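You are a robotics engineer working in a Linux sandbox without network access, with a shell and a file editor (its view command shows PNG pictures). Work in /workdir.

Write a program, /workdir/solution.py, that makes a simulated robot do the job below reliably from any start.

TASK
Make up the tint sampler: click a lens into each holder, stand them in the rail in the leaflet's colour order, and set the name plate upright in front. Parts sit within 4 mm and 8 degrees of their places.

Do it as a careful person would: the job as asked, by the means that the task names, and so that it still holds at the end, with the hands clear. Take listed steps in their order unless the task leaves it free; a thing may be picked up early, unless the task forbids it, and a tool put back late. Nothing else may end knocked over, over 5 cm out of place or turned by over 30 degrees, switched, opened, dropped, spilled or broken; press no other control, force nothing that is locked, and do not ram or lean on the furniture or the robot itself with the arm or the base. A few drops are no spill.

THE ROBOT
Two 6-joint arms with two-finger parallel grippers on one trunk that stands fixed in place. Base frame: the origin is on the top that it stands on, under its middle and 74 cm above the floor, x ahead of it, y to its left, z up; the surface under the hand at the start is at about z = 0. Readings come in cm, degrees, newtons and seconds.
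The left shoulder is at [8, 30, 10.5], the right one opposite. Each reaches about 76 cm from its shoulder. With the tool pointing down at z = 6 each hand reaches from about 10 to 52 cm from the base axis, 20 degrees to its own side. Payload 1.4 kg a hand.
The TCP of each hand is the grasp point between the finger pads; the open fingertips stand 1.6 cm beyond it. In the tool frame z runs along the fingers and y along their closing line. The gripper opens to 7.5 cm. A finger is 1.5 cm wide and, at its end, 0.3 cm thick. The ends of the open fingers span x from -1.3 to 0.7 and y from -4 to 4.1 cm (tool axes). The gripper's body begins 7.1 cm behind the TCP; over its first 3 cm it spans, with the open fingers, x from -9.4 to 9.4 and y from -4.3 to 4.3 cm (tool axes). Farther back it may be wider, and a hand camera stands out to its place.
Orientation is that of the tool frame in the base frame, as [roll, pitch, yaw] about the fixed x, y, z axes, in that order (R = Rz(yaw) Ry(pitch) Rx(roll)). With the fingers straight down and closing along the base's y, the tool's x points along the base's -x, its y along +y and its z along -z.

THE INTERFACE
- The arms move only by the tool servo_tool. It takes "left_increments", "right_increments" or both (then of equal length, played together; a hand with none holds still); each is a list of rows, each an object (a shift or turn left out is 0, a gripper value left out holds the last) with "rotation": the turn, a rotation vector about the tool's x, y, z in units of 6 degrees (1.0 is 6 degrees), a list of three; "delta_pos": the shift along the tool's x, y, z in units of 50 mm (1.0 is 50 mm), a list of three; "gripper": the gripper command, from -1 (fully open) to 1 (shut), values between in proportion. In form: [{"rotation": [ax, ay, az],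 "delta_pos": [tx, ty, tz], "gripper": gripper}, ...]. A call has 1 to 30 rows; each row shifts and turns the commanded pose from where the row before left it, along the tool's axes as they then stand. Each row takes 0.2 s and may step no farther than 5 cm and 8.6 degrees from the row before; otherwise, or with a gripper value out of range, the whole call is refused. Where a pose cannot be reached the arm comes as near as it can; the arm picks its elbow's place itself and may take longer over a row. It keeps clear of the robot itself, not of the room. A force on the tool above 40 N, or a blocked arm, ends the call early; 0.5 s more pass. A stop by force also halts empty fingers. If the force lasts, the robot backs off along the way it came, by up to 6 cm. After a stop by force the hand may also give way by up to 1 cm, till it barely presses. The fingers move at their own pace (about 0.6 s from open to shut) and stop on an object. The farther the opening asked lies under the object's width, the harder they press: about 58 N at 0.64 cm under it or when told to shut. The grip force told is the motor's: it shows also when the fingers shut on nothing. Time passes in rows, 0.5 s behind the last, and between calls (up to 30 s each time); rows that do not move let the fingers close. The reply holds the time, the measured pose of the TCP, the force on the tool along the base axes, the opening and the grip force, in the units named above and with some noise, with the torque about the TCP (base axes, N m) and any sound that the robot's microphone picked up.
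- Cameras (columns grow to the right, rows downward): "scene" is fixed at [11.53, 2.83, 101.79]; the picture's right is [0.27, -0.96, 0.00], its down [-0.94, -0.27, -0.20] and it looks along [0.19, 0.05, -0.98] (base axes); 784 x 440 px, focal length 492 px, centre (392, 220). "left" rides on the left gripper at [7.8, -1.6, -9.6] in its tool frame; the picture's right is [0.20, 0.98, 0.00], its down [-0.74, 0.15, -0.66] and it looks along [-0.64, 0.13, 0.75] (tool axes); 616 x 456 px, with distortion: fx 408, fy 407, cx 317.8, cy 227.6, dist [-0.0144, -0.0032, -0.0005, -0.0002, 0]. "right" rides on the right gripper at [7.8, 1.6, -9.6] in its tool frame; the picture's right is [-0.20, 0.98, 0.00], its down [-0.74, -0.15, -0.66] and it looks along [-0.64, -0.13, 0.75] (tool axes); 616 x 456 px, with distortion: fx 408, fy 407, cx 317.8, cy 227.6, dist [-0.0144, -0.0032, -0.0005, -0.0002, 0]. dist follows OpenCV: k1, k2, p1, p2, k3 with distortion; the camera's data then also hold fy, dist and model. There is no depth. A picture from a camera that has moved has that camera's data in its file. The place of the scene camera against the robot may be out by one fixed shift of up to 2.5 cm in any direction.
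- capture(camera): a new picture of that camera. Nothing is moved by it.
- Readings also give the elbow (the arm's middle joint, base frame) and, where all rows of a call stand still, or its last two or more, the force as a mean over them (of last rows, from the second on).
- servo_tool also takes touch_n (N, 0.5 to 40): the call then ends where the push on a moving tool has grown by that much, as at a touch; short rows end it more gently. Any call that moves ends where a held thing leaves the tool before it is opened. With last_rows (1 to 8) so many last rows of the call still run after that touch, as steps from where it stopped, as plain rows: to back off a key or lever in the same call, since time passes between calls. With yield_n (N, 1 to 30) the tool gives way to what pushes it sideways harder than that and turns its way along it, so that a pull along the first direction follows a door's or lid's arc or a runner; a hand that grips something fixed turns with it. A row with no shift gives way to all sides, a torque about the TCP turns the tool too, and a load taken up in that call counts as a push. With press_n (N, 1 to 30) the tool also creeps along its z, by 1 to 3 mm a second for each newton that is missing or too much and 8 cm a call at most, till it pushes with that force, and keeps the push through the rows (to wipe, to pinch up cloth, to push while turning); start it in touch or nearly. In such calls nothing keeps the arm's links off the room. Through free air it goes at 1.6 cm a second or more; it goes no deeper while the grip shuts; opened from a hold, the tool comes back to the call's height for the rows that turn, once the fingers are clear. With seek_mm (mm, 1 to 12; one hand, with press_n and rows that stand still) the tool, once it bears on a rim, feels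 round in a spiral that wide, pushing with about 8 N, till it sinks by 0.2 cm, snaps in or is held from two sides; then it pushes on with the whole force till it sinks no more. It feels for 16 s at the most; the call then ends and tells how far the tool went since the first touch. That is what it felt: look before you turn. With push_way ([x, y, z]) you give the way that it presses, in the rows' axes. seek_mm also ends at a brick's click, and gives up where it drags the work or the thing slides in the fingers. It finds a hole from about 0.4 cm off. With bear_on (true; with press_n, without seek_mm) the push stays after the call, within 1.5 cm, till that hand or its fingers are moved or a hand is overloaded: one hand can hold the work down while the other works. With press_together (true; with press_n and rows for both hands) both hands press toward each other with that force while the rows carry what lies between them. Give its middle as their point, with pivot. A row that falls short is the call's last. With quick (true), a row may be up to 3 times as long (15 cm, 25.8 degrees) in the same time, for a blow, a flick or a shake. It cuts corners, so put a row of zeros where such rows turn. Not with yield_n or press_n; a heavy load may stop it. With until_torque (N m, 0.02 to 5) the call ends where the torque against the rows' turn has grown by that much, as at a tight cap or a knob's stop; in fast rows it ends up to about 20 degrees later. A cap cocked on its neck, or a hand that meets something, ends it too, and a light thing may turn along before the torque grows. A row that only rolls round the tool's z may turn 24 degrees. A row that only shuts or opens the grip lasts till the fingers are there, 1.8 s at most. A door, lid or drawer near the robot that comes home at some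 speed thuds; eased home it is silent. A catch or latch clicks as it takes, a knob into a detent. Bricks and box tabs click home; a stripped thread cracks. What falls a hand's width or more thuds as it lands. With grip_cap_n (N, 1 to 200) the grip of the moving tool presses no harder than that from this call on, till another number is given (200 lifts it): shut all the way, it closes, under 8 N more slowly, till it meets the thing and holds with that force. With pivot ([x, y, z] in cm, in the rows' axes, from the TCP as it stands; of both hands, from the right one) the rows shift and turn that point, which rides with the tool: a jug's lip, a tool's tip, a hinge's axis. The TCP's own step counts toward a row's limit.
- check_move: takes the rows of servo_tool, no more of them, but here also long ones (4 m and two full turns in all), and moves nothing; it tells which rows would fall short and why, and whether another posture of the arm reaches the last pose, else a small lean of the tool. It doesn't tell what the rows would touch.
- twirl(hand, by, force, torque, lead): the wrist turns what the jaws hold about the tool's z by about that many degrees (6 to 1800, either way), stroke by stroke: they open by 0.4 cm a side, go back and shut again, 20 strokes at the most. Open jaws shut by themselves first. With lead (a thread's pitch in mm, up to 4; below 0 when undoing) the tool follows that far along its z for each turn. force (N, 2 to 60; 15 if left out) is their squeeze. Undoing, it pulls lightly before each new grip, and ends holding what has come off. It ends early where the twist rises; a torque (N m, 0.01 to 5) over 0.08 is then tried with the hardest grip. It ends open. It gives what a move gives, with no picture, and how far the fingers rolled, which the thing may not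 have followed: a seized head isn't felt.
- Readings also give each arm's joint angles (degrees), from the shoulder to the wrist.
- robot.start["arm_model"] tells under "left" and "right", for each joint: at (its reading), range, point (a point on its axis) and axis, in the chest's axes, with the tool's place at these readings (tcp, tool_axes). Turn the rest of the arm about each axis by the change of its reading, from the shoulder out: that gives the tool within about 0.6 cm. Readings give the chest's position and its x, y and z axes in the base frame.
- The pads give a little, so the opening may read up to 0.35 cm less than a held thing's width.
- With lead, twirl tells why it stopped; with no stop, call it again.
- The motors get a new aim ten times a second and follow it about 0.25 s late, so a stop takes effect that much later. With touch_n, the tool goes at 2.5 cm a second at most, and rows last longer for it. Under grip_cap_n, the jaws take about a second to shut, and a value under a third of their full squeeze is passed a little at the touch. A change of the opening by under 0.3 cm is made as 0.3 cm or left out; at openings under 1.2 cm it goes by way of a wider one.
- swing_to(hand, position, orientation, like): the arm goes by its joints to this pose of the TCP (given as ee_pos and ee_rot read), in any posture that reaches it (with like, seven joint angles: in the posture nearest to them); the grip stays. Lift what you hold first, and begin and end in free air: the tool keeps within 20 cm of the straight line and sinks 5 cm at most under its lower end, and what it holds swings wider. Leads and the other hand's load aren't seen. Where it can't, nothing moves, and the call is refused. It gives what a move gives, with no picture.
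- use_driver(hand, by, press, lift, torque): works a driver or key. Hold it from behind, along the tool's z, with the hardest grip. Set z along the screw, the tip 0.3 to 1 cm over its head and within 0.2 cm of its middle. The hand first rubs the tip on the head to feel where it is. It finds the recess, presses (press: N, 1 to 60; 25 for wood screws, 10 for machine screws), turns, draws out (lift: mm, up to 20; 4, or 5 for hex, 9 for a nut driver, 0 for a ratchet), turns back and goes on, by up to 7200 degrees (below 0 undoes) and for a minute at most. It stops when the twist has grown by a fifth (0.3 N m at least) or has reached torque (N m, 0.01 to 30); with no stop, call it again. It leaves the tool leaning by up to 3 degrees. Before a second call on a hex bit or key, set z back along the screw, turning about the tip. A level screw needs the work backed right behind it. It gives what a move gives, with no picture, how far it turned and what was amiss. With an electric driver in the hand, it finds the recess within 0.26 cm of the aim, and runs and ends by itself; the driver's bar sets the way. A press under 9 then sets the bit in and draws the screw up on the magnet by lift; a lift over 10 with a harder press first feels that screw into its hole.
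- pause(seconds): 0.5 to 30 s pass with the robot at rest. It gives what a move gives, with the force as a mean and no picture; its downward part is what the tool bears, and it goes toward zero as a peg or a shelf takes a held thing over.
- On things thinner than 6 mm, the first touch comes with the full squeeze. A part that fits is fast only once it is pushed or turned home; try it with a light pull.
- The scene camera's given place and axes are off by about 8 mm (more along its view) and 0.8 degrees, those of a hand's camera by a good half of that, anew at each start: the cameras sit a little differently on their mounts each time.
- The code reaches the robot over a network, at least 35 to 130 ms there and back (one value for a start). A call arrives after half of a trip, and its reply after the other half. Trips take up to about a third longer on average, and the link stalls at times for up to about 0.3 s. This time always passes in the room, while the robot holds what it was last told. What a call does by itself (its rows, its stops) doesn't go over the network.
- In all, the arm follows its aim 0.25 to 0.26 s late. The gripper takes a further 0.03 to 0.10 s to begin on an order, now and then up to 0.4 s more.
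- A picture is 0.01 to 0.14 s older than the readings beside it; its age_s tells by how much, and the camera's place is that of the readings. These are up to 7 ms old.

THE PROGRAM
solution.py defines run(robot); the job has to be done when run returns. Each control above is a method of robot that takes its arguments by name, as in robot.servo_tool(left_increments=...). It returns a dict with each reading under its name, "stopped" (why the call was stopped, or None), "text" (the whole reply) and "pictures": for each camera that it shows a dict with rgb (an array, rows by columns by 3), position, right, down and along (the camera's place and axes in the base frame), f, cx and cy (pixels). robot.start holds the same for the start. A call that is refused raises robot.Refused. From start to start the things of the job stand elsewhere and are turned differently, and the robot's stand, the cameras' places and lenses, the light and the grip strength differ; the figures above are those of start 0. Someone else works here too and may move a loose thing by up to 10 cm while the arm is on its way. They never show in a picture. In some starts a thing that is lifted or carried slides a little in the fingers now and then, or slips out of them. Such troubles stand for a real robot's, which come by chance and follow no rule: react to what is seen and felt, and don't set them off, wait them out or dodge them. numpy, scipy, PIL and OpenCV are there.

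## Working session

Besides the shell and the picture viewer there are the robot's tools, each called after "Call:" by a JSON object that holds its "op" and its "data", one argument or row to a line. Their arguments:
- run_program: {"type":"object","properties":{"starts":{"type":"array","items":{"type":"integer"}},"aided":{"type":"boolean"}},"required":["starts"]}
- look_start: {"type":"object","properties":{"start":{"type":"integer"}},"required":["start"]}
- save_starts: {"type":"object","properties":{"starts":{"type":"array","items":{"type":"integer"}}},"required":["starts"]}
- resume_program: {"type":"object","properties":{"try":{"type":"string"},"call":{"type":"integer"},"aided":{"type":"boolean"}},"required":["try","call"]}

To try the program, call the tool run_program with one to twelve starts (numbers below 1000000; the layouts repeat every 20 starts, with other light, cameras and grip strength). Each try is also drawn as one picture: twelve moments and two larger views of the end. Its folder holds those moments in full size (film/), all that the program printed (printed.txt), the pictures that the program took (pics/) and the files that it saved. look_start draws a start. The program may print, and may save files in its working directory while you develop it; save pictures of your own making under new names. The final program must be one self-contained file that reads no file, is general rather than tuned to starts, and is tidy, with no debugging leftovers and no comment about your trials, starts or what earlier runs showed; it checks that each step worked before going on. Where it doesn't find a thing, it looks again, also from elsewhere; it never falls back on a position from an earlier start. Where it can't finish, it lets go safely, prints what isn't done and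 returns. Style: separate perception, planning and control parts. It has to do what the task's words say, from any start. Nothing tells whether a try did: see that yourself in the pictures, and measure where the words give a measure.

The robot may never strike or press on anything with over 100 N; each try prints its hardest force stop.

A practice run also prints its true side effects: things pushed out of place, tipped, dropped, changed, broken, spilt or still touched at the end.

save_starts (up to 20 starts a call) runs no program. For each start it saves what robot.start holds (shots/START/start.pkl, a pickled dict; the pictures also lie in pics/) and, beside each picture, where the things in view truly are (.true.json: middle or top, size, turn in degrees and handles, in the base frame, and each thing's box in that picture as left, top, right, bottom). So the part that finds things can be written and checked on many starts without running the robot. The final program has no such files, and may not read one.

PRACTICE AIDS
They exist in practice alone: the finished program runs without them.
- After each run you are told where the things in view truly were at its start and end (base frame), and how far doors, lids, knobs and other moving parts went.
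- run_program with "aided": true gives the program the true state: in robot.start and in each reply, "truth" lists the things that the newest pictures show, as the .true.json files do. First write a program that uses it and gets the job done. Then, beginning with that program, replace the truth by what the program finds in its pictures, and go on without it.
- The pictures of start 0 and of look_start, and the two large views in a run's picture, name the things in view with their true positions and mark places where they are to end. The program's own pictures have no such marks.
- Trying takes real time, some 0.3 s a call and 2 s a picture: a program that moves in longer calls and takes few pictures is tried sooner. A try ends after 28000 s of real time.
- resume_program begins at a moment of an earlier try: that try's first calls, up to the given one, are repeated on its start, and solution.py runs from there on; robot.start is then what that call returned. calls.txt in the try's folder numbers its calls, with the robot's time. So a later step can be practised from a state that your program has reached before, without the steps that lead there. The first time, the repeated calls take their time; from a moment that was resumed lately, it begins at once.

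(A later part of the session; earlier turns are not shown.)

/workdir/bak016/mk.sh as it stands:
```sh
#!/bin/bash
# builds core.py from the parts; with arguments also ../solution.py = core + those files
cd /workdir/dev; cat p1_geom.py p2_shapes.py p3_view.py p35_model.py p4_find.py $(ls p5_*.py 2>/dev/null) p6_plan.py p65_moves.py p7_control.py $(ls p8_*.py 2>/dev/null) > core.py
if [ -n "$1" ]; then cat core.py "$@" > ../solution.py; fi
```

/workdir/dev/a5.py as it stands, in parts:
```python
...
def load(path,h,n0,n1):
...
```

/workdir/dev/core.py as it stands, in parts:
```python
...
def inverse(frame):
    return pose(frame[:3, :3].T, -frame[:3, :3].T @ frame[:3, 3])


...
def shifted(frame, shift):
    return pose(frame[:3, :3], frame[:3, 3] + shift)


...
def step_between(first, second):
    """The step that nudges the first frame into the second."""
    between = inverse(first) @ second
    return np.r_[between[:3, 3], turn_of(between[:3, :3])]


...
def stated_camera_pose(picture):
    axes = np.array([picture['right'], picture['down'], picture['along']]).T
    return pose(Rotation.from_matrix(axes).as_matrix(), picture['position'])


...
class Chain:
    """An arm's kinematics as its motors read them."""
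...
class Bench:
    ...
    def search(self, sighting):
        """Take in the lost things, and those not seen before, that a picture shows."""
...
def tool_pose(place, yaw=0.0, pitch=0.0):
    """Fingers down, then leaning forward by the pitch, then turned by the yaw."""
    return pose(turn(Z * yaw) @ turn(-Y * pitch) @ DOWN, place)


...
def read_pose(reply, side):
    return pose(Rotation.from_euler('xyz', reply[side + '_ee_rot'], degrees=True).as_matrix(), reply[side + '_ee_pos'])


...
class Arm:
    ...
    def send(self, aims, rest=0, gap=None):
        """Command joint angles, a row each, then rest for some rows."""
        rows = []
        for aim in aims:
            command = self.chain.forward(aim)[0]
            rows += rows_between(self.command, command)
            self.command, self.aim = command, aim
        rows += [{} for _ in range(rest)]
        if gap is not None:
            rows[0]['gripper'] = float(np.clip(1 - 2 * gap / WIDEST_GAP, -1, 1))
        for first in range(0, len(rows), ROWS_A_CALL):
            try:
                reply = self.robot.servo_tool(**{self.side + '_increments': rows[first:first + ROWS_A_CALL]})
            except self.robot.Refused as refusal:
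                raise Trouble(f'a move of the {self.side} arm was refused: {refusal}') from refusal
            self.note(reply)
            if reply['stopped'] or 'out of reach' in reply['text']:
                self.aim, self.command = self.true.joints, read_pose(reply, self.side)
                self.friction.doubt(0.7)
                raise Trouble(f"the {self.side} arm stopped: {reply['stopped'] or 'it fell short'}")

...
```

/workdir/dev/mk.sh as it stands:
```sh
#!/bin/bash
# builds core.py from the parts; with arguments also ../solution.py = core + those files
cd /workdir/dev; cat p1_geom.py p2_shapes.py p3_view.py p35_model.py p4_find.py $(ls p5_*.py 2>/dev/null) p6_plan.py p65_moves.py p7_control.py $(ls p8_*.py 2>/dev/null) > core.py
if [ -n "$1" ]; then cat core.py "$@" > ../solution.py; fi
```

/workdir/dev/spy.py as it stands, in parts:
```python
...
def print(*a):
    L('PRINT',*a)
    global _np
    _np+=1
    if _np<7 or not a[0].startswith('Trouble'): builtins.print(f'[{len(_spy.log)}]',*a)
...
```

```bash
cd /workdir/dev; cat p8_job.py
```

```text
# ======================================================================================
# Control: what the hands can do
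# ======================================================================================

CLICK_FORCES = (13.0, 19.0, 25.0, 31.0)
SEATING_FORCES = (4.5, 7.0)
# How far a thing is short of its aim, along its slot, when it counts as home, as caught in the slot, and as blocked.
HOME, CAUGHT, BLOCKED = 0.2, 0.8, 0.85
SLID = np.array([0.4, 0.4, 0.4, 5.0, 5.0, 5.0])


class Hands:
    """Both arms.  One works while the other waits at its side, and each step is checked."""

    def __init__(self, arms, bench):
        self.arms, self.bench = arms, bench
        self.way_out = []

    def working(self):
        return [arm for arm in self.arms if not arm.parked]

    def take_turn(self, arm):
        for other in self.working():
            if other is not arm:
                self.park(other)
        arm.parked = False

    def travel(self, arm, target, gap=None):
        self.take_turn(arm)
        gap = gap if arm.load is None else None
        arm.follow(route_to(arm, target, self.bench.obstacles(), max(arm.gap, gap or 0.0)), gap=gap)

    def park(self, arm):
        self.travel(arm, arm.true.foot @ tool_pose((22.0, 7.0 * arm.outward, 12.0), 15.0 * arm.outward, 15.0))
        arm.parked = True

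    def back_out(self, arm):
        """Leave a tight place by the way that was noted on going in."""
        while self.way_out:
            arm.slide(shifted(arm.tool(), self.way_out.pop()), free=False)

    def look(self, arm):
        before = arm.load and arm.load.frame
        sighting = self.bench.look(arm)
        if sighting is None:
            raise Trouble(f'the {arm.side} camera does not show what was expected')
        if arm.load is not None and not self.is_holding(arm):
            raise Trouble(f'the {self.bench.held.name} has slipped out')
        if arm.load is not None and (np.abs(step_between(before, arm.load.frame)) > SLID).any():
            raise Trouble(f'the {self.bench.held.name} has slid in the fingers')
        return sighting

    def confirm(self, arm, thing):
        """Look, and make sure that the thing is still about where it was."""
        before = thing.middle()
        sighting = self.look(arm)
        if not thing.is_confirmed():
            thing.lost = True
            raise Trouble(f'the {thing.name} is not where it was')
        if np.linalg.norm(thing.middle() - before) > 0.6:
            raise Trouble(f'the {thing.name} has been moved')
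        return sighting

    def is_holding(self, arm):
        least, most = HOLDS[type(self.bench.held)].held_gaps
        return least < arm.gap < most

    @staticmethod
    def come_near(arm, target):
        """Go to a pose just short of a tight place, and take out there what the arm trails."""
        arm.slide(target)
        arm.settle(target, ROUGH)

    def home_in(self, arm, target, thing=None, tolerance=FINE):
        """Bring the tool to a target that is worked out anew after each look."""
        for _ in range(4):
            arm.settle(target(), tolerance)
            self.confirm(arm, thing) if thing else self.look(arm)
            miss = np.abs(step_between(arm.tool(), target()) / tolerance).max()
            if miss < 1.4:
                return
        if miss > 2.5:
            raise Trouble(f'the {arm.side} arm does not come to rest in its place')

    def take_hold(self, thing, move):
        arm, grip = move.arm, move.grip
        self.travel(arm, hover_over(thing.frame @ move.spin) @ grip, HOLDS[type(thing)].open_gap)
        self.confirm(arm, thing)
        self.way_out = [HOVER * thing.frame[:3, 2]]
        self.come_near(arm, thing.frame @ move.spin @ pose(place=Z * 1.3) @ grip)
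        arm.slide(thing.frame @ move.spin @ pose(place=Z * 0.1) @ grip)
        self.home_in(arm, lambda: thing.frame @ move.spin @ grip, thing, GRIPPING)
        arm.set_gap(0.0)
        least, most = HOLDS[type(thing)].held_gaps
        if not least < arm.gap < most:
            arm.set_gap(HOLDS[type(thing)].open_gap)
            raise Trouble(f'the fingers have missed the {thing.name}')
        held = inverse(arm.tool()) @ thing.frame @ move.spin
        arm.load = Body(thing.shape, nudged(inverse(grip), step_between(inverse(grip), held) * [1, 0, 1, 0, 1, 0]))
        self.bench.held, thing.placed = thing, False

    def pick_up(self, thing, move):
        if thing is not self.bench.held:
            self.take_hold(thing, move)
            self.back_out(move.arm)

    def carry_over(self, arm, goal):
        self.travel(arm, hover_over(goal) @ inverse(arm.load.frame))

    def lowered(self, arm, goal, level):
        """The tool's pose that has the load over the goal, and the lower of load and fingers at this level."""
        tool = goal @ inverse(arm.load.frame)
        lowest = carry(tool, np.r_[hand_points(arm.gap), load_points(arm.load)])[:, 2].min()
        return shifted(tool, Z * (level - lowest))

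    def let_go(self, arm):
        thing = self.bench.held
        thing.frame = arm.tool() @ arm.load.frame
        arm.load = self.bench.held = None
        arm.set_gap(HOLDS[type(thing)].release_gap)
        return thing

    def set_down(self, arm, goal):
        """Lay the load on a free part of the board."""
        self.carry_over(arm, goal)
        self.look(arm)
        if distance_to(carry(goal, arm.load.shape.probes[:, 1]), self.bench.bodies()) < 0.3:
            raise Trouble('the free place on the board is taken')
        self.way_out = [HOVER * Z]
        arm.slide(self.lowered(arm, goal, BOARD_TOP + 0.05))
        thing = self.let_go(arm)
        thing.frame = flat_pose(*thing.frame[:2, 3], goal[2, 3], yaw_of(thing.frame))
        self.back_out(arm)
        self.confirm(arm, thing)

    def lay_in(self, arm, holder, goal):
        """Let the held lens drop into the mouth of the holder's ring."""
        def over_ring(height):
            return self.lowered(arm, holder.frame @ spin, BOARD_TOP + HOLDER_THICKNESS + height)

        spin = inverse(holder.frame) @ goal
        self.carry_over(arm, goal)
        self.confirm(arm, holder)
        self.way_out = [2.0 * Z]
        self.come_near(arm, over_ring(1.0))
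        arm.slide(over_ring(0.2))
        self.home_in(arm, lambda: over_ring(0.12), holder)
        self.bench.fill(holder, self.let_go(arm))
        self.back_out(arm)

    def check_lens(self, arm, holder):
        if not shows_lens(tint_of(self.confirm(arm, holder), holder), holder.lens):
            self.bench.empty(holder)
            raise Trouble('the lens is not in its holder')

    def click(self, arm, holder, touch):
        """Press on the middle of the lens, harder by steps, till it snaps in."""
        self.travel(arm, shifted(holder.frame @ touch, 2.0 * Z), 0.0)
        self.check_lens(arm, holder)
        self.way_out = [2.5 * Z]
        arm.slide(shifted(holder.frame @ touch, 0.35 * Z))
        self.home_in(arm, lambda: shifted(holder.frame @ touch, 0.3 * Z), holder, FAIR)
        arm.heard = ''
        for force in CLICK_FORCES:
            arm.press(holder.frame @ touch, carry(inverse(touch), Z * LENS_TOP), -Z * force)
            if 'snap' in arm.heard:
                holder.clicked = True
                break
        self.back_out(arm)
        self.check_lens(arm, holder)
        if not holder.clicked:
            raise Trouble('the lens has not clicked')

    def insert(self, arm, goal):
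        """Slide the load down its slot, and let go once it is felt to be home."""
        def tool_at(offset):
            return self.bench.stand.frame @ in_stand @ pose(place=offset) @ way.lean @ inverse(arm.load.frame)

        way, in_stand = INSERTIONS[type(self.bench.held)], inverse(self.bench.stand.frame) @ goal
        self.carry_over(arm, goal)
        self.look(arm)
        for offset in way.approach:
            self.way_out = [(HOVER - offset[2]) * goal[:3, 2]]
            self.come_near(arm, tool_at(offset))
        self.home_in(arm, lambda: tool_at(way.entry))
        self.bench.note_touch()
        for offset in way.descent:
            arm.slide(tool_at(offset), pace=0.3, free=False)
        if self.height_in_slot(arm) < way.descent[-1] @ way.up + BLOCKED:
            arm.slide(tool_at(way.bottom), pace=0.3, free=False)
            if self.push(arm, self.bench.stand.frame @ in_stand) < CAUGHT:
                return self.leave_in_slot(arm)
        arm.slide(tool_at(way.entry), pace=0.3, free=False)
        raise Trouble(f'the {self.bench.held.name} does not go into its slot')

    def foot_in_slot(self, arm):
        """Where the load's foot is, from its place at the bottom of the slot."""
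        foot = INSERTIONS[type(self.bench.held)].foot
        return carry(inverse(self.bench.goal_of(self.bench.held)) @ arm.tool() @ arm.load.frame, foot) - foot

    def height_in_slot(self, arm):
        return self.foot_in_slot(arm) @ INSERTIONS[type(self.bench.held)].up

    def push(self, arm, goal):
        """Push the load down its slot, and tell how far it stays short of the bottom."""
        way = INSERTIONS[type(self.bench.held)]
        start = goal @ pose(place=way.up * max(0.0, self.height_in_slot(arm))) @ inverse(arm.load.frame)
        self.bench.note_touch()
        for force in SEATING_FORCES:
            foot = arm.press(start, carry(arm.load.frame, way.foot), force * goal[:3, :3] @ way.push)
            short = (carry(inverse(goal), foot) - way.foot) @ way.up
            if short < HOME:
                break
        return short

    def leave_in_slot(self, arm):
        """Let go and draw back.  The thing counts as lost until it is seen in its slot."""
        thing = self.let_go(arm)
        thing.lost = True
        self.way_out = [HOVER * self.bench.goal_of(thing)[:3, 2]]
        self.back_out(arm)
        self.look(arm)
        if not self.bench.is_home(thing):
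            raise Trouble(f'the {thing.name} is not seen to be home')

    def push_home(self, thing, move):
        """Take hold of a thing that stands in its slot, and push it down."""
        self.take_hold(thing, move)
        self.push(move.arm, move.goal)
        self.leave_in_slot(move.arm)

    def is_caught(self, arm):
        """Whether the load is so far down its slot that pulling it back could drag the stand along."""
        return self.bench.goal_of(self.bench.held) is not None and np.linalg.norm(self.foot_in_slot(arm)) < CAUGHT

    def recover(self):
        """After a trouble, take note of a load that has gone, and get clear."""
        for arm, _ in itertools.product(self.working(), range(2)):
            with contextlib.suppress(Trouble):
                arm.send([], 2)
                if arm.load is not None and not self.is_holding(arm):
                    thing = self.bench.held
                    thing.frame, thing.lost = arm.tool() @ arm.load.frame, True
                    arm.load = self.bench.held = None
                elif arm.load is not None and self.is_caught(arm):
                    self.leave_in_slot(arm)
                self.back_out(arm)


# ======================================================================================
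# The job
# ======================================================================================

MOST_TROUBLES = 8
ROUNDS = 3

# Places to look at on an arm's own side: x, y outward, and how far the hand is swung outward.
SURVEY = ((-14.5, 9, -15), (-14.5, 22, 15), (-14.5, 33, 30), (-1.5, 31, 0), (-14.5, 0, 0))
WIDER_SURVEY = ((-17, 28, -30), (-17, 17, 40), (-17, 6, 30), (-14, 37, -40), (-1.5, 31, -35), (-9, 14, 0),
                (-9, 25, -40), (-1.5, 36, 35), (-17, -4, -20), (-17, 22, -50))
# Poses of the tool for reading the leaflet and for inspecting the rail: x, y outward, yaw outward and pitch.
READING = ((-6, 3, -10, 58), (-8, 9, -5, 35), (-6, 3, -10, 45), (-8, 3, 15, 40), (-8, 9, -40, 40))
INSPECTING = ((-7, 14, -5, 35), (-7, 4, -15, 35))


class Job:
    def __init__(self, robot):
        self.arms = [Arm(robot, 'right'), Arm(robot, 'left')]
        self.bench = Bench()
        self.planner = Planner(self.arms, self.bench)
        self.hands = Hands(self.arms, self.bench)

    def carry_out(self):
        for arm in self.arms:
            self.get_bearings(arm)
            self.look_round([(arm, spot) for spot in SURVEY], lambda: False)
        for _ in range(ROUNDS):
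            self.look_round(itertools.product(self.working_first(), WIDER_SURVEY),
                            lambda: not any(map(self.bench.missing, (Lens, Holder, Plate))))
            for step, thing in iter(self.next_step, None):
                thing.troubles += not self.attempt(step, thing)
            self.attempt(self.inspect)
            if not self.left_undone():
                return

    def attempt(self, step, *arguments):
        try:
            step(*arguments)
            return True
        except Trouble as trouble:
            print(f'Trouble: {trouble}.')
            self.hands.recover()
            return False

    def working_first(self):
        return sorted(self.arms, key=lambda arm: arm.parked)

    def get_bearings(self, arm):
        """Find the arm's camera on its hand, then the stand, first roughly and then exactly."""
        self.hands.take_turn(arm)
        has_camera, sightings = arm.find_own_camera(), []
        for x, y, yaw in ((27.0, 27.0, 0.0), (25.0, 14.0, -15.0)):
            arm.slide(tool_pose((x, y * arm.outward, 13.0), yaw * arm.outward), pace=2.0, gap=0.0)
            has_camera = has_camera or arm.find_own_camera()
            sightings.append(Sighting(arm.view(), arm.true.camera()))
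        arm.true.refer_to(rough_stand_pose(sightings))
        for y, swing in ((17, 0), (17, 25), (17, -25), (10, 0), (24, 0), (12, 30), (22, -30)):
            tool = viewpoint(arm, np.array([-8.0, y * arm.outward, 1.0]), self.bench.bodies(), swing)
            if tool is not None and self.attempt(self.hands.travel, arm, tool):
                if has_camera and self.bench.first_look(arm):
                    return
        raise Trouble(f'the {arm.side} camera does not find the stand')

    def look_round(self, spots, is_done):
        for arm, (x, y, swing) in spots:
            if is_done():
                break
            place = np.array([x, y * arm.outward, BOARD_TOP])
            tool = viewpoint(arm, place, self.bench.obstacles(), swing * arm.outward)
            if tool is not None and self.attempt(self.hands.travel, arm, tool, 0.0):
                self.bench.look(arm)

    def face_forward(self, poses):
        """Bring each arm in turn to those of the poses that it can reach."""
        for arm, (x, y, yaw, pitch) in itertools.product(self.working_first(), poses):
            tool = tool_pose((x, y * arm.outward, 13.0), yaw * arm.outward, pitch)
            if posture_for(arm, tool)[1] < np.inf and self.attempt(self.hands.travel, arm, tool, 0.0):
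                yield arm

    def read_leaflet(self, _):
        """Give each lens that is known its slot."""
        lenses = self.bench.all(Lens) + [holder.lens for holder in self.bench.all(Holder) if holder.lens]
        for arm in self.face_forward(READING):
            printed = leaflet_tints(Sighting(arm.view(), arm.true.camera()))
            slots = None if printed is None else slots_by_colour([lens.tint for lens in lenses], printed)
            if slots is not None:
                for lens, slot in zip(lenses, slots):
                    lens.slot = slot
                return
        for lens in lenses:
            lens.troubles += MOST_TROUBLES // 2 * (lens.slot is None)
        raise Trouble('the colour order cannot be read from the leaflet')

    def inspect(self):
        for arm in self.face_forward(INSPECTING):
            self.bench.look(arm)

    def next_step(self):
        """The next step and the thing that it is for, in the order of the task; None if there is no more."""
        bench, held = self.bench, self.bench.held
        things = [thing for thing in bench.things if thing.troubles < MOST_TROUBLES]
        if held is not None and held not in things:
            return (self.put_aside, held) if held.troubles < 2 * MOST_TROUBLES else None
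        lenses = [thing for thing in things if isinstance(thing, Lens)]
        holders = [thing for thing in things if isinstance(thing, Holder)]
        empty = [holder for holder in holders if holder.lens is None and not holder.lost]
        if isinstance(held, Lens) and empty:
            return self.fill_step(lenses, empty)
        if isinstance(held, (Holder, Plate)):
            return self.place, held
        for step, waiting in ((self.find_again, [thing for thing in things if thing.lost]),
                              (self.put_aside, [held] * (held is not None)),
                              (self.read_leaflet, [lens for lens in lenses if lens.slot is None]),
                              (self.click, [holder for holder in holders if holder.lens and not holder.clicked])):
            if waiting:
                return step, waiting[0]
        if lenses and empty:
            return self.fill_step(lenses, empty)
        for kind in (Holder, Plate):
            waiting = [thing for thing in things if isinstance(thing, kind)
                       and bench.goal_of(thing) is not None and not bench.is_home(thing)]
            if waiting:
                return self.place, min(waiting, key=lambda thing: self.planner.move(thing, bench.goal_of(thing)).cost)
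        return None

    def fill_step(self, lenses, holders):
        lens, holder = self.planner.next_pair([lens for lens in lenses if lens.slot is not None], holders)
        return lambda lens: self.fill(holder, lens), lens

    def fill(self, holder, lens):
        move = self.fetch(lens, holder.frame @ LENS_DROP)
        if move is not None:
            self.hands.lay_in(move.arm, holder, move.goal)

    def click(self, holder):
        self.hands.click(*self.planner.press(holder))

    def place(self, thing):
        goal = self.bench.goal_of(thing)
        if thing.placed:
            return self.hands.push_home(thing, self.planner.direct_move(thing, goal))
        move = self.fetch(thing, goal)
        if move is not None:
            self.hands.insert(move.arm, move.goal)

    def fetch(self, thing, goal):
        """Pick a thing up for the move to its goal; where there is none, lay it down in a handier place instead."""
        move, is_last = self.planner.next_move(thing, goal)
        self.hands.pick_up(thing, move)
        if is_last:
            return move
        thing.troubles += 1
        self.hands.set_down(move.arm, move.goal)
        return None

    def put_aside(self, thing):
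        move = self.planner.move_aside(thing)
        self.hands.set_down(move.arm, move.goal)

    def find_again(self, thing):
        """Look round where the thing was last, then at the stand, then over all the board."""
        place = thing.middle()
        arms = sorted(self.arms, key=lambda arm: bearing(arm, place)[1] + 15 * arm.parked)
        near = [(arms[0], (place[0], place[1] * arms[0].outward, swing)) for swing in (0, 40, -40)]
        farther = sorted(itertools.product(arms, SURVEY + WIDER_SURVEY), key=lambda spot: (
            spot[0] is not arms[0], np.hypot(spot[1][0] - place[0], spot[1][1] * spot[0].outward - place[1])))
        self.look_round(near, lambda: not thing.lost)
        if thing.lost and self.bench.goal_of(thing) is not None:
            self.inspect()
        self.look_round(farther, lambda: not thing.lost)
        if thing.lost:
            thing.troubles += MOST_TROUBLES // 2
            raise Trouble(f'the {thing.name} is not to be found')

    def leave(self):
        """Put down what is still held, and take the hands away."""
        if self.bench.held is not None:
            self.attempt(self.put_aside, self.bench.held)
        for arm in self.hands.working():
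            self.attempt(self.hands.park, arm)

    def left_undone(self):
        holders, is_home = self.bench.all(Holder), self.bench.is_home
        counts = (('lenses are not clicked in', SLOTS - sum(holder.clicked for holder in holders)),
                  ('holders are not in the rail', SLOTS - sum(map(is_home, holders))),
                  ('name plate is not in its place', 1 - sum(map(is_home, self.bench.all(Plate)))))
        return [f'{count} {what}' for what, count in counts if count]


def run(robot):
    job = Job(robot)
    job.attempt(job.carry_out)
    job.leave()
    undone = job.left_undone()
    print('Not done: ' + '; '.join(undone) + '.' if undone else 'The tint sampler is made up.')
```

```bash
cd /workdir/dev; mkdir -p ../bak017; cp p*.py core.py spy.py ../bak017/; cat pl.sh lg.sh pc.py zm.py; ls ../runs | tail -14; ./pl.sh 017 14 2>/dev/null | cut -c1-200 | head -120
```

```text
#!/bin/bash
# pl.sh run n : the plate's part of the log
d=$(ls -d ../runs/*$1 | tail -1); sed -n '/PICK_UP name/,$p' $d/log.txt | grep -v "placed\|final\|RECOVER\|settled\|slot search.*True\|LOST" | sed 's/  */ /g; s/\[ /[/g; s/ \]/]/g; s/name plateNone/P/; s/ stand \[.*//; s/look \(left\|right\) \[[^]]*\]/look/; s/ F \[.*//' | grep -v 'look$' | cut -c1-${W:-130} | head -${2:-20}
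#!/bin/bash
# lg.sh run from to : part of the log
d=$(ls -d ../runs/*$1 | tail -1); awk -F'[][]' -v a=$2 -v b=$3 '$2>=a && $2<=b' $d/log.txt | grep -v "${4:-  placed holder}" | sed 's/  */ /g; s/\[ /[/g; s/ \]/]/g' | cut -c1-${W:-170}
"""pc.py run call call ... : montage (m1.png) of the captures at these log numbers; option -o draws the model's edges"""
import pickle,sys,glob,os,cv2,numpy as np,mont
def files(d):
    start,log=pickle.load(open(d+'/log.pkl','rb'))
    fs=sorted((f for f in glob.glob(d+'/pics/*.png') if not os.path.basename(f).startswith('000')),key=lambda f:int(os.path.basename(f).split('_')[0]))
    idx=[i+1 for i,e in enumerate(log) if e[0]=='capture']
    assert len(idx)==len(fs),(len(idx),len(fs))
    return dict(zip(idx,fs)),log
def picture(F,log,c):
    side=log[c-1][1]['camera']; p=dict(log[c-1][2]['pictures'][side]); p['rgb']=cv2.imread(F[c])[:,:,::-1].copy(); return p
def scene(S,r):
    S._st=getattr(S,"_st",None) or S.StandShape(); B=[S.Body(S.BoardShape(),np.eye(4)),S.Body(S._st,r.get('stand',np.eye(4)))]
    for name,f,lost,held,filled,sup,seen in r['things']:
        sh={'lens':S.Lens.bare,'holder':S.Holder.filled if filled else S.Holder.bare,'name plate':S.Plate.bare}[name]
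        if held: B.append(S.Body(sh,r['tool']@r['load']))
        elif not lost: B.append(S.Body(sh,f))
    return B
if __name__=='__main__':
    a=sys.argv[1:]; ov='-o' in a; a=[x for x in a if x!='-o']; d=glob.glob('../runs/*'+a[0])[-1] if not os.path.isdir(a[0]) else a[0]
    F,log=files(d); ims=[]; R={r['call']:r for r in pickle.load(open(d+'/looks.pkl','rb'))}
    for c in map(int,a[1:]):
        im=cv2.imread(F[c])[::-1,::-1].copy()
        if ov and c in R:
            import core as S,dbg
            r=R[c]; v=S.View(picture(F,log,c)); S.block_fingers(v,r['mount'],r['gap']); im=dbg.overlay(S,v,r['tool']@r['mount'],scene(S,r),scale=1)
        cv2.putText(im,str(c),(4,20),0,0.7,(0,255,255),2); ims.append(im)
    n=len(ims); mont.mont(ims,'m1.png',min(n,3) if n!=4 else 2,False,float(os.environ.get('SC',0.7 if n>2 else 1.0)))
"""zm.py run call x0 y0 w h scale [call x0 y0 ...]: zoom (upright picture coordinates) with and without overlay"""
import sys,glob,pickle,cv2,numpy as np,pc,core as S,dbg
d=glob.glob('../runs/*'+sys.argv[1])[-1]; F,log=pc.files(d); R={r['call']:r for r in pickle.load(open(d+'/looks.pkl','rb'))}
a=list(map(int,sys.argv[2:])); w,h,s=a[3:6]; rows=[]
for c,x,y in [a[:3]]+[a[i:i+3] for i in range(6,len(a),3)]:
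    r=R[c]; v=S.View(pc.picture(F,log,c)); S.block_fingers(v,r['mount'],r['gap'])
    o=dbg.overlay(S,v,r['tool']@r['mount'],pc.scene(S,r),scale=s)
    im=cv2.resize(cv2.imread(F[c])[::-1,::-1].copy(),None,fx=s,fy=s,interpolation=cv2.INTER_CUBIC)
    rows.append(np.hstack([q[y*s:(y+h)*s,x*s:(x+w)*s] for q in (im,o)]))
cv2.imwrite('m1.png',np.vstack(rows))
016_start125
016_start126
017_start200
017_start201
017_start202
017_start203
017_start204
017_start205
017_start206
017_start207
017_start208
017_start209
017_start210
017_start211
```

```bash
cd /workdir/dev; for s in 207 209; do echo == $s; ./pl.sh 017_start$s 34; done
```

```text
== 207
[593] PICK_UP P@[-14.01 -34.47 0.9]/-0 move(right 2.1 pitch 20)
[593] PARK left
[596] confirmed P@[-14.01 -34.44 0.9]/-0 0.75 108 
[602] confirmed P@[-14.01 -34.45 0.9]/-0 0.69 130 
[605] INSERT right [-3.79 0.06 2.5]/90
[608] look load [-0.01 -0.03 -0.21 1.21 -0.46 0.47] 1.0 0.2
[609] foot [0.05 -0.32 0.91] err [0.14 -0.3 0.61 0.22 0.35 0.08]
[624] look load [0. -0. -0. 0.02 -0. -0.01] 1.0 0.2
[637] look load [0. 0. -0. 0.01 -0. -0.] 1.0 0.2
[650] look load [0. 0. -0. 0.01 -0. -0.] 1.0 0.2
[663] look load [0. 0. -0. 0.01 -0. 0.] 1.0 0.2
[663] PRINT Trouble: the right arm does not come to rest in its place.
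[665] foot [0.18 -0.09 3.18] err [-0.19 -0.09 -0.18 0.27 -0.34 -0.05]
[666] PICK_UP P@[-14.01 -34.45 0.9]/-0 move(right 0.0 pitch -)
[666] INSERT right [-3.96 -0.01 2.5]/90
[668] look load [0. 0. -0. 0.01 -0. 0.] 1.0 0.2
[669] foot [-0.04 -0.01 1.07] err [0.17 0.01 0.42 -0. 0.35 -0.09]
[681] PRINT Trouble: something holds the right arm off its place.
[683] foot [-0.57 0.4 2.71] err [0.12 0.14 -0.27 -0.06 0.08 0.04]
[684] PICK_UP P@[-14.01 -34.45 0.9]/-0 move(right 0.0 pitch -)
[684] INSERT right [-3.98 -0.01 2.5]/90
[686] look load [0. 0. -0. 0.01 -0. 0.01] 1.0 0.2
[687] foot [-0.14 0.14 1.14] err [0.24 0.12 0.32 -0.32 0.41 0.13]
[693] look load [0. 0. -0. 0.01 -0. -0.01] 1.0 0.2
[694] foot [0.24 -0.17 0.8] err [-0.33 -0.15 -0.35 0.47 -0.67 -0.17]
[695] foot [0.25 -0.16 0.51] err [-0.38 -0.14 -0.45 0.45 -0.67 -0.22]
[696] press 4 force [-1.5 -1.09 5.07] off [0.1 0.21 -0.03] 
[697] press 7 force [-1.26 0. 5.74] off [0.07 0.17 -0.74] 
[697] short 0.06
[699] let go P@[-3.9 0.17 2.27]/90 [0.17 -0.07 -0.23 0.08 0.11 0.14]
[701] slot search P@[-3.95 -0.27 2.37]/91 False [-0.25 -0.03 -0.13 2.34 2.49 0.62] 0.95 95
[701] INSPECT
[705] PARK right
[710]
== 209
[646] PICK_UP P@[-16.05 -34.53 0.9]/-0 move(right 0.3 pitch 0)
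[649] confirmed P@[-16.05 -34.42 0.9]/0 0.92 74 
[654] confirmed P@[-16.04 -34.44 0.9]/0 0.76 92 
[657] INSERT right [-3.87 0.07 2.5]/90
[659] look load [-0. -0.01 0. 0.11 0. 0.14] 0.72 0.22
[660] foot [-0.13 0.1 1.37] err [0.12 0.11 0.13 0.15 0.29 -0.01]
[672] look load [0.15 -0. 0.23 0.13 -3.31 -0.28] 0.67 0.22
[685] look load [-0. 0. -0. 0.02 -0. 0.08] 0.56 0.22
[698] look load [-0. 0. -0. -0.08 0. 0.09] 0.53 0.22
[711] look load [0.1 -0. 0.16 0.1 -3.96 -0.29] 0.68 0.22
[711] PRINT Trouble: the right arm does not come to rest in its place.
[713] foot [-0.06 0.3 2.86] err [0.27 0.36 0.25 -1.12 0.91 0.01]
[714] PICK_UP P@[-16.04 -34.44 0.9]/0 move(right 0.0 pitch -)
[714] INSERT right [-4.01 -0.01 2.5]/90
[716] look load [0.24 -0. 0.05 0.03 -4.86 0.6] 0.79 0.22
[717] foot [-0.09 0.28 2.58] err [0.32 0.25 -1.04 -0.35 -0.01 -0.19]
[720] PRINT Trouble: something holds the right arm off its place.
[722] foot [-0.62 0.48 3.16] err [0.1 0.15 0.3 -0.5 0.63 -0.1]
[723] PICK_UP P@[-16.04 -34.44 0.9]/0 move(right 0.0 pitch -)
[723] INSERT right [-4.03 -0. 2.5]/90
[725] look load [-0. 0.02 -0. -0.22 -0.01 -0.26] 0.86 0.22
[726] foot [0.33 -0.27 1.74] err [-0.22 -0.22 -0.28 0.92 -0.97 0.32]
[734] look load [-0. 0.02 -0. -0.24 -0.01 -0.24] 0.64 0.22
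[735] foot [-0.1 -0.02 0.7] err [0.15 0.01 -0.28 0.25 0.16 0.75]
[736] foot [-0.06 -0.03 0.66] err [0.19 -0. -0.63 0.28 0.15 0.61]
[737] press 4 force [0.02 -0.11 16.58] off [0.01 -0.07 -0.04] 
[738] press 7 force [-0.15 -0.53 19.12] off [0.01 -0.05 -0.08] 
[738] short 0.75
[740] let go P@[-4.01 -0.11 3.08]/90 [-0.05 -0.01 0.58 -0.31 0.14 -0.53]
[742] PRINT Trouble: the name plate is not seen to be home.
[744] FIND_AGAIN P@[-4.01 -0.11 3.08]/90
[745] REPLY stopped in row 6 (right hand): the held thing left the tool; the commanded pose is now the measured one None
[745] PRINT Trouble: the right arm stopped: stopped in row 6 (right hand): the held thing left the tool; the commanded pose is now
[751] slot search P@[-4.09 0.08 2.48]/89 False [0.1 0.06 -0.02 3.11 -1.46 -0.69] 0.89 115
```

```bash
cd /workdir/dev; export OMP_NUM_THREADS=1 OPENBLAS_NUM_THREADS=1; python3 pc.py 017_start207 -o 596 602 608 693 701 703 2>&1 | tail -3; cp m1.png m207.png; ./lg.sh 017_start207 699 712 | tail -22
```

```text
[705] look right [0.01 -0.04 0. 0.07 0.03 0.07] stand [0.08 -0.01] 0.0 0.84 234 LOST name plateNone@[-3.9 -0.26 2.37]/91
[705] placed name plateNone@[-3.9 -0.26 2.37]/91 [-0.25 -0.03 -0.13 2.34 2.49 0.62] 0.22 170
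[705] PARK right
[708] slot search name plateNone@[-3.89 -0.24 2.37]/91 True [-0.25 -0.03 -0.13 2.34 2.49 0.62] 0.22 170
[708] look left [0.01 -0.03 -0.01 0.09 0.03 -0.02] stand [0.09 0.01] -0.01 0.83 241 LOST name plateNone@[-3.89 -0.24 2.37]/91
[708] placed name plateNone@[-3.89 -0.24 2.37]/91 [-0.25 -0.03 -0.13 2.34 2.49 0.62] 0.22 170
[710] slot search name plateNone@[-3.86 -0.24 2.37]/91 True [-0.25 -0.03 -0.13 2.34 2.49 0.62] 0.22 170
[710] look left [0.03 -0.02 -0.02 0.04 0.04 0.05] stand [0.12 0.01] -0.02 0.68 307 LOST name plateNone@[-3.86 -0.24 2.37]/91
[710] placed name plateNone@[-3.86 -0.24 2.37]/91 [-0.25 -0.03 -0.13 2.34 2.49 0.62] 0.22 170
[710] final holder1@[5.34 11.63 9.02]/0 [0.01 0.01 -0.11 0.01 1.7 0.15] False
[710] final holder3@[5.39 0.04 9.01]/0 [0.04 0.03 -0.15 0.01 1.34 0.01] False
[710] final holder5@[5.3 -11.61 9.03]/-1 [-0.01 -0.02 -0.07 -0.01 1.54 -0.5] False
[710] final name plateNone@[-3.86 -0.24 2.37]/91 [-0.25 -0.03 -0.13 2.34 2.49 0.62] True
[710] final holder4@[5.36 -5.83 9.02]/-0 [0.03 -0.04 -0.12 0. 1.54 -0.21] False
[710] final holder2@[5.37 5.84 9.01]/-0 [0.03 0.02 -0.13 -0. 1.55 0.01] False
[710] final holder6@[5.27 -17.34 9.03]/-1 [-0.03 0.05 -0.05 -0. 1.57 -0.56] False
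[710] final holder0@[5.35 17.44 9.02]/-0 [0.01 0.03 -0.11 0. 1.45 -0.02] False
[710] stand [0.12 0.01 0.]/-0
[710] FIND_AGAIN name plateNone@[-3.86 -0.24 2.37]/91
[712] slot search name plateNone@[-3.92 -0.22 2.37]/91 True [-0.25 -0.03 -0.13 2.34 2.49 0.62] 0.22 170
[712] look left [0.02 -0.03 -0.01 0.03 0.02 0.07] stand [0.06 0.03] -0.06 0.81 468 LOST name plateNone@[-3.92 -0.22 2.37]/91
[712] placed name plateNone@[-3.92 -0.22 2.37]/91 [-0.25 -0.03 -0.13 2.34 2.49 0.62] 0.22 170
```

View /workdir/dev/m207.png

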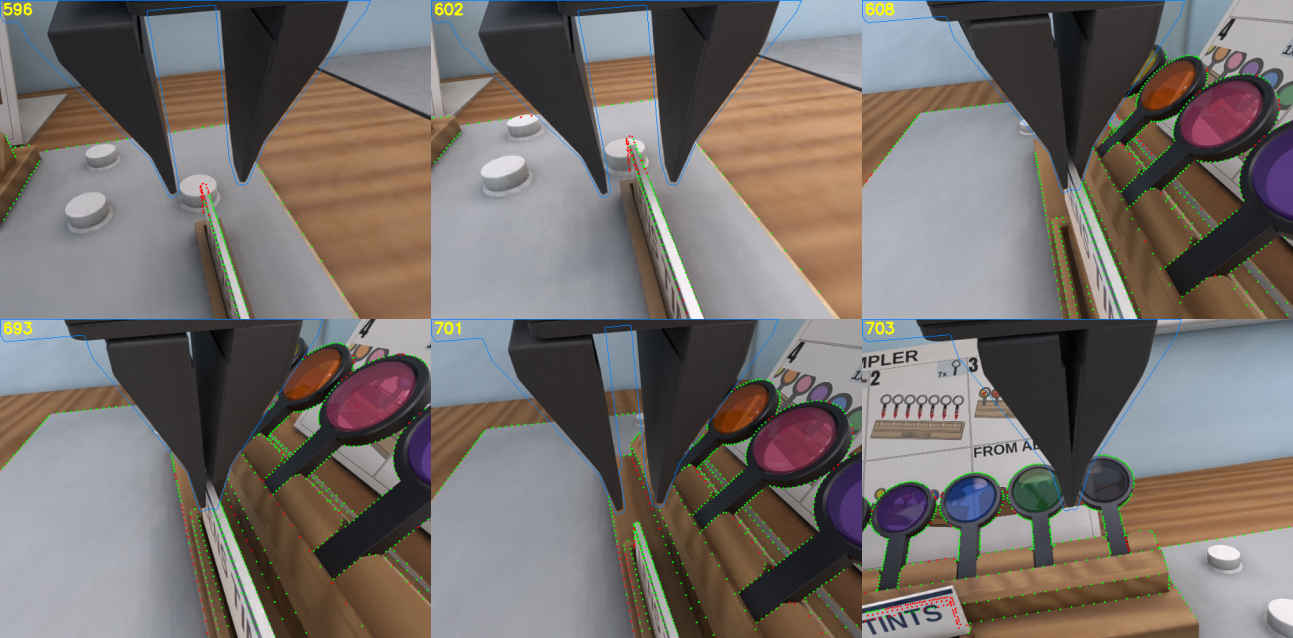

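```bash
cd /workdir/dev; python3 - <<'E'
import pickle,glob,numpy as np
np.set_printoptions(precision=1,suppress=True,linewidth=200)
d=glob.glob('../runs/017_start203')[0]; start,log=pickle.load(open(d+'/log.pkl','rb'))
print(start['arm_model']['right']['range'])
for i in list(range(711,722))+[730,760]:
    n,k,r=log[i-1]
    if n=='servo_tool':
        t=r['text']; j=t.find('out of reach')
        print(i,list(k)[0][:5],len(list(k.values())[0]),np.array(r['right_ee_pos']),np.array(r['right_ee_rot']),np.array(r['right_joint angles']),np.array(r['right_elbow']),t[max(0,j-60):j+260].replace('\n',' ') if j>=0 and i<718 else j)
E
grep -l "fell short" ../runs/01[4-7]*/log.txt | xargs grep -c "fell short"; ./lg.sh 017_start203 700 718 | cut -c1-130 | grep -v look
```

```text
[[-148.0, 173.0], [-88.0, 118.0], [0.0, 0.0], [2.0, 175.0], [-88.0, 88.0], [2.0, 178.0], [-118.0, 118.0]]
712 right 7 [ 26.6 -22.6   4.5] [ 179.1   23.4 -161.4] [ 19.1 -22.3   0.  141.2  37.7  89.3   0.5] [ -1.6 -32.6  34.9] -1
714 right 4 [ 26.3 -22.7   4.3] [ 179.    23.  -161.5] [ 19.2 -22.4   0.  141.8  37.5  89.3   0.6] [ -1.6 -32.6  34.9] 5, 89.3, 0.6] right_elbow: [-1.6, -32.59, 34.89] right hand out of reach, approached as far as the arm can: row 2 (row 2: the arm would meet the robot's body; short by 2.1 cm and 4.0 degrees) right joints allow a turn about the tool's z of: [130.0, 0.0] chest position: [0.01, -0.0, 10.51] chest axes: [[1.0, 0.0, 0.0001
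715 right 2 [ 26.3 -22.7   4.3] [ 179.    23.  -161.5] [ 19.2 -22.4   0.  141.8  37.5  89.3   0.6] [ -1.6 -32.6  34.9] -1
716 right 8 [ 26.3 -22.7   4.2] [ 179.    23.1 -161.5] [ 19.2 -22.4   0.  141.8  37.5  89.3   0.6] [ -1.6 -32.6  34.9] 5, 89.3, 0.6] right_elbow: [-1.6, -32.59, 34.89] right hand out of reach, approached as far as the arm can: row 1 (row 1: the arm would meet the robot's body; short by 0.6 cm and 0.0 degrees) right joints allow a turn about the tool's z of: [130.0, 0.0] chest position: [0.01, -0.0, 10.51] chest axes: [[1.0, 0.0, 0.0001
717 right 2 [ 26.3 -22.7   4.2] [ 179.    23.1 -161.5] [ 19.2 -22.4   0.  141.8  37.5  89.3   0.6] [ -1.6 -32.6  34.9] -1
718 right 7 [ 26.3 -22.7   4.2] [ 179.    23.1 -161.5] [ 19.2 -22.4   0.  141.8  37.5  89.3   0.6] [ -1.6 -32.6  34.9] 577
719 right 2 [ 26.4 -22.7   4.2] [ 179.    23.1 -161.5] [ 19.2 -22.4   0.  141.8  37.4  89.3   0.6] [ -1.6 -32.6  34.9] -1
720 right 2 [ 26.4 -22.7   4.2] [ 179.    23.1 -161.5] [ 19.2 -22.4   0.  141.8  37.4  89.3   0.6] [ -1.6 -32.6  34.9] -1
721 right 8 [ 26.4 -22.7   4.2] [ 179.    23.1 -161.5] [ 19.2 -22.4   0.  141.8  37.4  89.3   0.6] [ -1.6 -32.6  34.9] 575
730 right 15 [ 25.6 -20.8   4.4] [ 173.4   23.  -161.9] [ 20.3 -22.7   0.  141.9  37.6  84.2   2. ] [ -1.7 -32.8  34.9] 575
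760 right 14 [ 25.8 -21.1   4.4] [ 174.4   23.3 -161.9] [ 20.1 -22.7   0.  141.9  37.4  85.2   1.9] [ -1.7 -32.8  34.9] 576
51
[701] confirmed holder5@[-11.93 -25.38 0.9]/-3 0.85 75 [1.15 0.41 0.85]
[702] press 13 force [0.91 0.32 16.24] off [-0.02 -0.03 0.03] 
[703] press 19 force [-0.7 -0.39 20.58] off [-0.02 -0.03 -0.04] 
[704] press 25 force [-0.81 -0.68 25.76] off [-0.06 -0.05 -0.16] 
[705] press 31 force [-0.99 -0.49 29.22] off [-0.24 -0.13 -0.42] 
[707] confirmed holder5@[-11.76 -25.26 0.9]/-2 0.77 77 [1.15 0.41 0.85]
[707] PRINT Trouble: the lens has not clicked.
[707] RECOVER
[709] CLICK right holder5@[-11.76 -25.26 0.9]/-2 [0.09 0.03 2.57]/-160
[711] confirmed holder5@[-11.74 -25.29 0.9]/-2 0.89 75 [1.21 0.51 0.92]
[713] confirmed holder5@[-11.73 -25.3 0.9]/-2 0.88 83 [1.21 0.5 0.92]
[714] PRINT Trouble: the right arm stopped: it fell short.
[714] RECOVER
[717] CLICK right holder5@[-11.73 -25.3 0.9]/-2 [0.53 0.19 2.46]/-160
[718] PRINT Trouble: the right arm stopped: it fell short.
[718] RECOVER
```

```bash
cd /workdir/dev; export OMP_NUM_THREADS=1 OPENBLAS_NUM_THREADS=1; cat > rm.py <<'E'
import pickle,glob,numpy as np,core as S
np.set_printoptions(precision=1,suppress=True,linewidth=200)
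rows=[]
for d in sorted(glob.glob('../runs/01[3-9]*/log.pkl')):
    start,log=pickle.load(open(d,'rb')); R=pickle.load(open(d.replace('log.pkl','looks.pkl'),'rb'))
    for side in ('left','right'):
        ch=S.Chain(start,side); m=[r['mount'] for r in R if r['side']==side]
        if not m: continue
        stated=S.inverse(S.read_pose(start,side))@S.stated_camera_pose(start['pictures'][side]); best=[]
        for i,(n,k,r) in enumerate(log):
            if n=='servo_tool' and side+'_increments' in k:
                T=S.shifted(S.read_pose(r,side),-ch.shoulder); out=[]
                for M in (m[-1],stated):
                    c=(T@M)[:3,3]; out.append(np.linalg.norm(c-S.Z*min(c[2],10.5)))
                best.append((out[1],out[0],'out of reach' in r['text'],d[8:20],side,i+1,np.array(r[side+'_joint angles'])[ch.moving],c,np.linalg.norm(T[:2,3])))
        rows.append(min(best,key=lambda b:b[0])); rows+=[b for b in best if b[2]][:1]
for b in sorted(rows,key=lambda b:b[0])[:22]: print('%.1f %.1f'%b[:2],*b[2:8],round(b[8],1))
print([ (b[3],b[5],round(b[0],1)) for b in rows if b[2]])
E
python3 rm.py
```

```text
Traceback (most recent call last):
  File "/workdir/dev/rm.py", line 5, in <module>
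    start,log=pickle.load(open(d,'rb')); R=pickle.load(open(d.replace('log.pkl','looks.pkl'),'rb'))
                                                       ~~~~^^^^^^^^^^^^^^^^^^^^^^^^^^^^^^^^^^^^^^^
FileNotFoundError: [Errno 2] No such file or directory: '../runs/013_start100/looks.pkl'
```

```bash
cd /workdir/dev; export OMP_NUM_THREADS=1 OPENBLAS_NUM_THREADS=1; sed -i 's/01\[3-9\]/01[4-9]/' rm.py; python3 rm.py
```

```text
Traceback (most recent call last):
  File "/workdir/dev/rm.py", line 5, in <module>
    start,log=pickle.load(open(d,'rb')); R=pickle.load(open(d.replace('log.pkl','looks.pkl'),'rb'))
                                                       ~~~~^^^^^^^^^^^^^^^^^^^^^^^^^^^^^^^^^^^^^^^
FileNotFoundError: [Errno 2] No such file or directory: '../runs/014_start100/looks.pkl'
```

```bash
cd /workdir/dev; export OMP_NUM_THREADS=1 OPENBLAS_NUM_THREADS=1; sed -i "s#glob.glob('../runs/01\[4-9\]\*/log.pkl')#(f.replace('looks.pkl','log.pkl') for f in glob.glob('../runs/*/looks.pkl'))#" rm.py; python3 rm.py
```

```text
9.6 9.3 False 016_start123 right 1163 [ -9.4 -16.2 137.6  46.9  86.3  -8.4] [ 9.4 -1.4 11.7] 19.3
10.0 9.9 False 017_start209 right 491 [ -1.2  -2.3 132.3  56.7  87.2  -3.3] [ 9.7  1.  12.9] 16.4
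10.3 10.1 False 017_start204 right 487 [ -6.4 -19.6 139.2  41.7  88.4  -9.2] [10.2 -1.4 10.9] 21.0
10.5 10.5 False 017_start207 left 545 [ -6.2  -0.6 130.8  57.9  90.   -3.2] [10.1  0.2 13.2] 16.6
10.5 10.9 False 017_start205 right 508 [  1.6  -0.1 130.5  58.8  92.9   0.2] [10.   1.5 13.3] 16.3
10.5 10.7 False 016_start125 right 285 [-21.1  -6.2 133.4  52.7  92.9 -16.5] [ 8.6 -5.8 12.5] 18.2
10.6 10.4 False 016_start123 left 1061 [ 10.9 -10.6 131.5  61.8  91.2  10.3] [ 8.  -5.2 15.2] 15.8
10.7 10.8 True 017_start203 right 714 [ 19.2 -22.4 141.8  37.5  89.3   0.6] [ 9.4  5.1 10.1] 21.6
10.7 10.8 True 017_start203 right 714 [ 19.2 -22.4 141.8  37.5  89.3   0.6] [ 9.4  5.1 10.1] 21.6
10.8 10.8 False 017_start211 right 525 [  5.2  -1.5 131.6  57.6  90.7   6.2] [ 9.8  3.8 13. ] 16.3
11.7 11.1 False 017_start206 right 590 [ -6.9 -12.4 132.6  47.9  89.4  -5.6] [11.5 -0.9 12.6] 21.2
11.8 12.1 False 017_start206 left 478 [  5.8   1.  129.7  59.1  86.9   8.1] [10.4 -4.7 13.6] 16.7
12.2 12.2 False 017_start207 right 599 [  8.  -15.6 136.6  41.   94.    5.1] [11.6  3.9 10.9] 22.3
12.4 12.4 False 017_start200 right 872 [  5.5 -12.5 132.9  46.8  91.    5.9] [11.6  3.9 12.3] 21.5
12.4 12.0 False 015_start120 right 692 [  7.8 -21.7 133.1  46.7  92.8   8.1] [11.1  4.5 13.8] 22.1
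12.8 12.6 False 017_start202 right 579 [-19.2  -7.  129.5  49.8  86.8 -16. ] [11.4 -5.4 12.6] 21.7
12.8 12.6 False 016_start126 left 259 [  7.9  -1.3 127.2  54.   88.5  -3.9] [12.3 -2.7 13. ] 20.4
13.1 13.1 False 017_start210 right 566 [-19.5  -8.4 129.3  48.7  85.5 -17.2] [11.6 -5.7 12.7] 22.4
13.2 12.7 False 017_start211 left 297 [ 19.   -5.9 133.5  52.7  86.8  20.7] [ 8.8 -9.6 12.6] 18.3
13.4 13.3 False 017_start210 left 273 [ 13.9   0.9 125.   55.8  88.2  -2.9] [12.4 -4.3 13.5] 20.6
13.7 13.6 False 016_start126 right 67 [ 18.4 -22.6 120.7  79.7  90.5 -21. ] [ 6.3 -1.1 22.6] 13.9
14.0 14.2 False 015_start121 right 1451 [-17.9  -8.4 124.1  55.3  87.4 -18. ] [11.8 -5.9 15.2] 22.4
[('017_start203', 714, np.float64(10.7)), ('017_start203', 714, np.float64(10.7))]
```

```bash
cd /workdir/dev; export OMP_NUM_THREADS=1 OPENBLAS_NUM_THREADS=1; sed 's/best.append((out\[1\],out\[0\]/best.append((r[side+"_joint angles"][1],r[side+"_elbow"][0]/; s/\[:22\]/[:9]/' rm.py > rm2.py; python3 rm2.py | cut -c1-150; python3 - <<'E'
import pickle,glob,numpy as np,core as S
np.set_printoptions(precision=1,suppress=True,linewidth=200)
d=glob.glob('../runs/017_start203')[0]; start,log=pickle.load(open(d+'/log.pkl','rb'))
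import re
for i in (714,716,718,721,724,727,730,760,800):
    n,k,r=log[i-1]; m=re.search(r'as far as the arm can: (.*?\))',r['text']); print(i,len(k.get('right_increments',[])),m and m.group(1)[:200])
print(start['text'][:0]); print([k for k in start]); print(start['arm_model']['right']['point'])
E
```

```text
-29.5 -5.0 False 017_start209 right 786 [  5.5 -29.5 128.3  42.4  87.3   2. ] [13.3  3.7 17. ] 25.8
-27.6 -4.1 False 017_start205 right 720 [  7.7 -27.6 128.   43.   92.7   5. ] [13.4  4.2 16.5] 25.8
-27.0 -3.9 False 016_start125 right 989 [  7.8 -27.  127.6  43.6  93.1   5.3] [13.4  4.2 16.6] 25.7
-24.1 -2.3 False 017_start203 right 481 [ 18.7 -24.1 121.6  79.   89.1 -25.4] [ 6.4 -1.8 22.3] 13.9
-23.8 -1.9 False 017_start207 left 717 [ 24.1 -23.8 125.1  43.5 100.2  15.8] [13.1 -9.8 16.8] 27.0
-23.5 -2.5 False 017_start203 left 516 [  6.9 -23.5 121.4  82.3  90.  -53.5] [ 8.9  7.8 22.9] 14.3
-23.3 -0.4 False 017_start200 right 728 [ 41.  -23.3 132.7  54.   74.3 -46.5] [12.7  3.7 14. ] 20.7
-23.2 -1.7 False 016_start123 right 665 [ 22.6 -23.2 136.4  53.3  93.2  24.3] [ 6.6  9.3 13.9] 18.2
-22.7 -2.1 False 015_start120 right 720 [  7.1 -22.7 133.   45.9  92.3   7.2] [11.3  4.2 13.9] 22.6
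[('017_start203', 714, -22.4)]
714 4 row 2 (row 2: the arm would meet the robot's body; short by 2.1 cm and 4.0 degrees)
716 8 row 1 (row 1: the arm would meet the robot's body; short by 0.6 cm and 0.0 degrees)
718 7 row 1 (row 1: the arm would meet the robot's body; short by 1.9 cm and 6.0 degrees)
721 8 row 1 (row 1: the arm would meet the robot's body; short by 2.2 cm and 6.0 degrees)
724 19 row 1 (row 1: the arm would meet the robot's body; short by 1.3 cm and 3.0 degrees)
727 15 row 1 (row 1: the arm would meet the robot's body; short by 1.1 cm and 2.0 degrees)
730 15 row 1 (row 1: the arm would meet the robot's body; short by 1.1 cm and 2.0 degrees)
760 14 row 1 (row 1: the arm would meet the robot's body; short by 1.2 cm and 2.0 degrees)
800 2 None

['stopped', 'text', 'clock', 'left_ee_pos', 'left_ee_rot', 'left_force', 'left_moment', 'left_finger_gap', 'left_grasp_force', 'left_joint angles', 'left_elbow', 'right_ee_pos', 'right_ee_rot', 'right_force', 'right_moment', 'right_finger_gap', 'right_grasp_force', 'right_joint angles', 'right_elbow', 'chest position', 'chest axes', 'truth', 'pictures', 'arm_model']
[[6.0, -30.0, -4.09], [8.0, -29.98, 0.0], [8.0, -29.98, 0.0], [19.38, -29.88, 23.82], [44.52, -29.67, 25.87], [48.37, -29.64, 18.41], [44.37, -29.64, 14.94]]
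```

```bash
cd /workdir/dev; cat > probe.py <<'E'

import pickle,re
def run(robot):
    out=[]
    for side,o in (('right',-1),):
        C=read_pose(robot.start,side)
        def ok(T):
            st=step_between(C,T)
            r=robot.check_move(**{side+'_increments':[{'delta_pos':(st[:3]/5).tolist(),'rotation':(st[3:]/6).tolist()}]})
            t=r['text']; out.append((side,T,t)); return t
        for y,yaw in ((30,0),(23,19),(23,-20),(15,45),(15,0),(37,-20),(5,40)):
            for z,pitch in ((2.5,0),(2.5,10),(2.5,20),(6,20),(2.5,30)):
                lo,hi=12.,34.
                for _ in range(7):
                    x=(lo+hi)/2; t=ok(tool_pose((x,o*y,z),-o*yaw,pitch))
                    if 'short' in t.split('clock')[0] and 'no row' not in t and 'none' not in t[:60]: lo=x; why=t
                    else: hi=x
    pickle.dump(out,open('probe.pkl','wb')); print(out[0][2][:300]); print(out[1][2][:300])
E
./mk.sh probe.py
```

```text
(no output)
```

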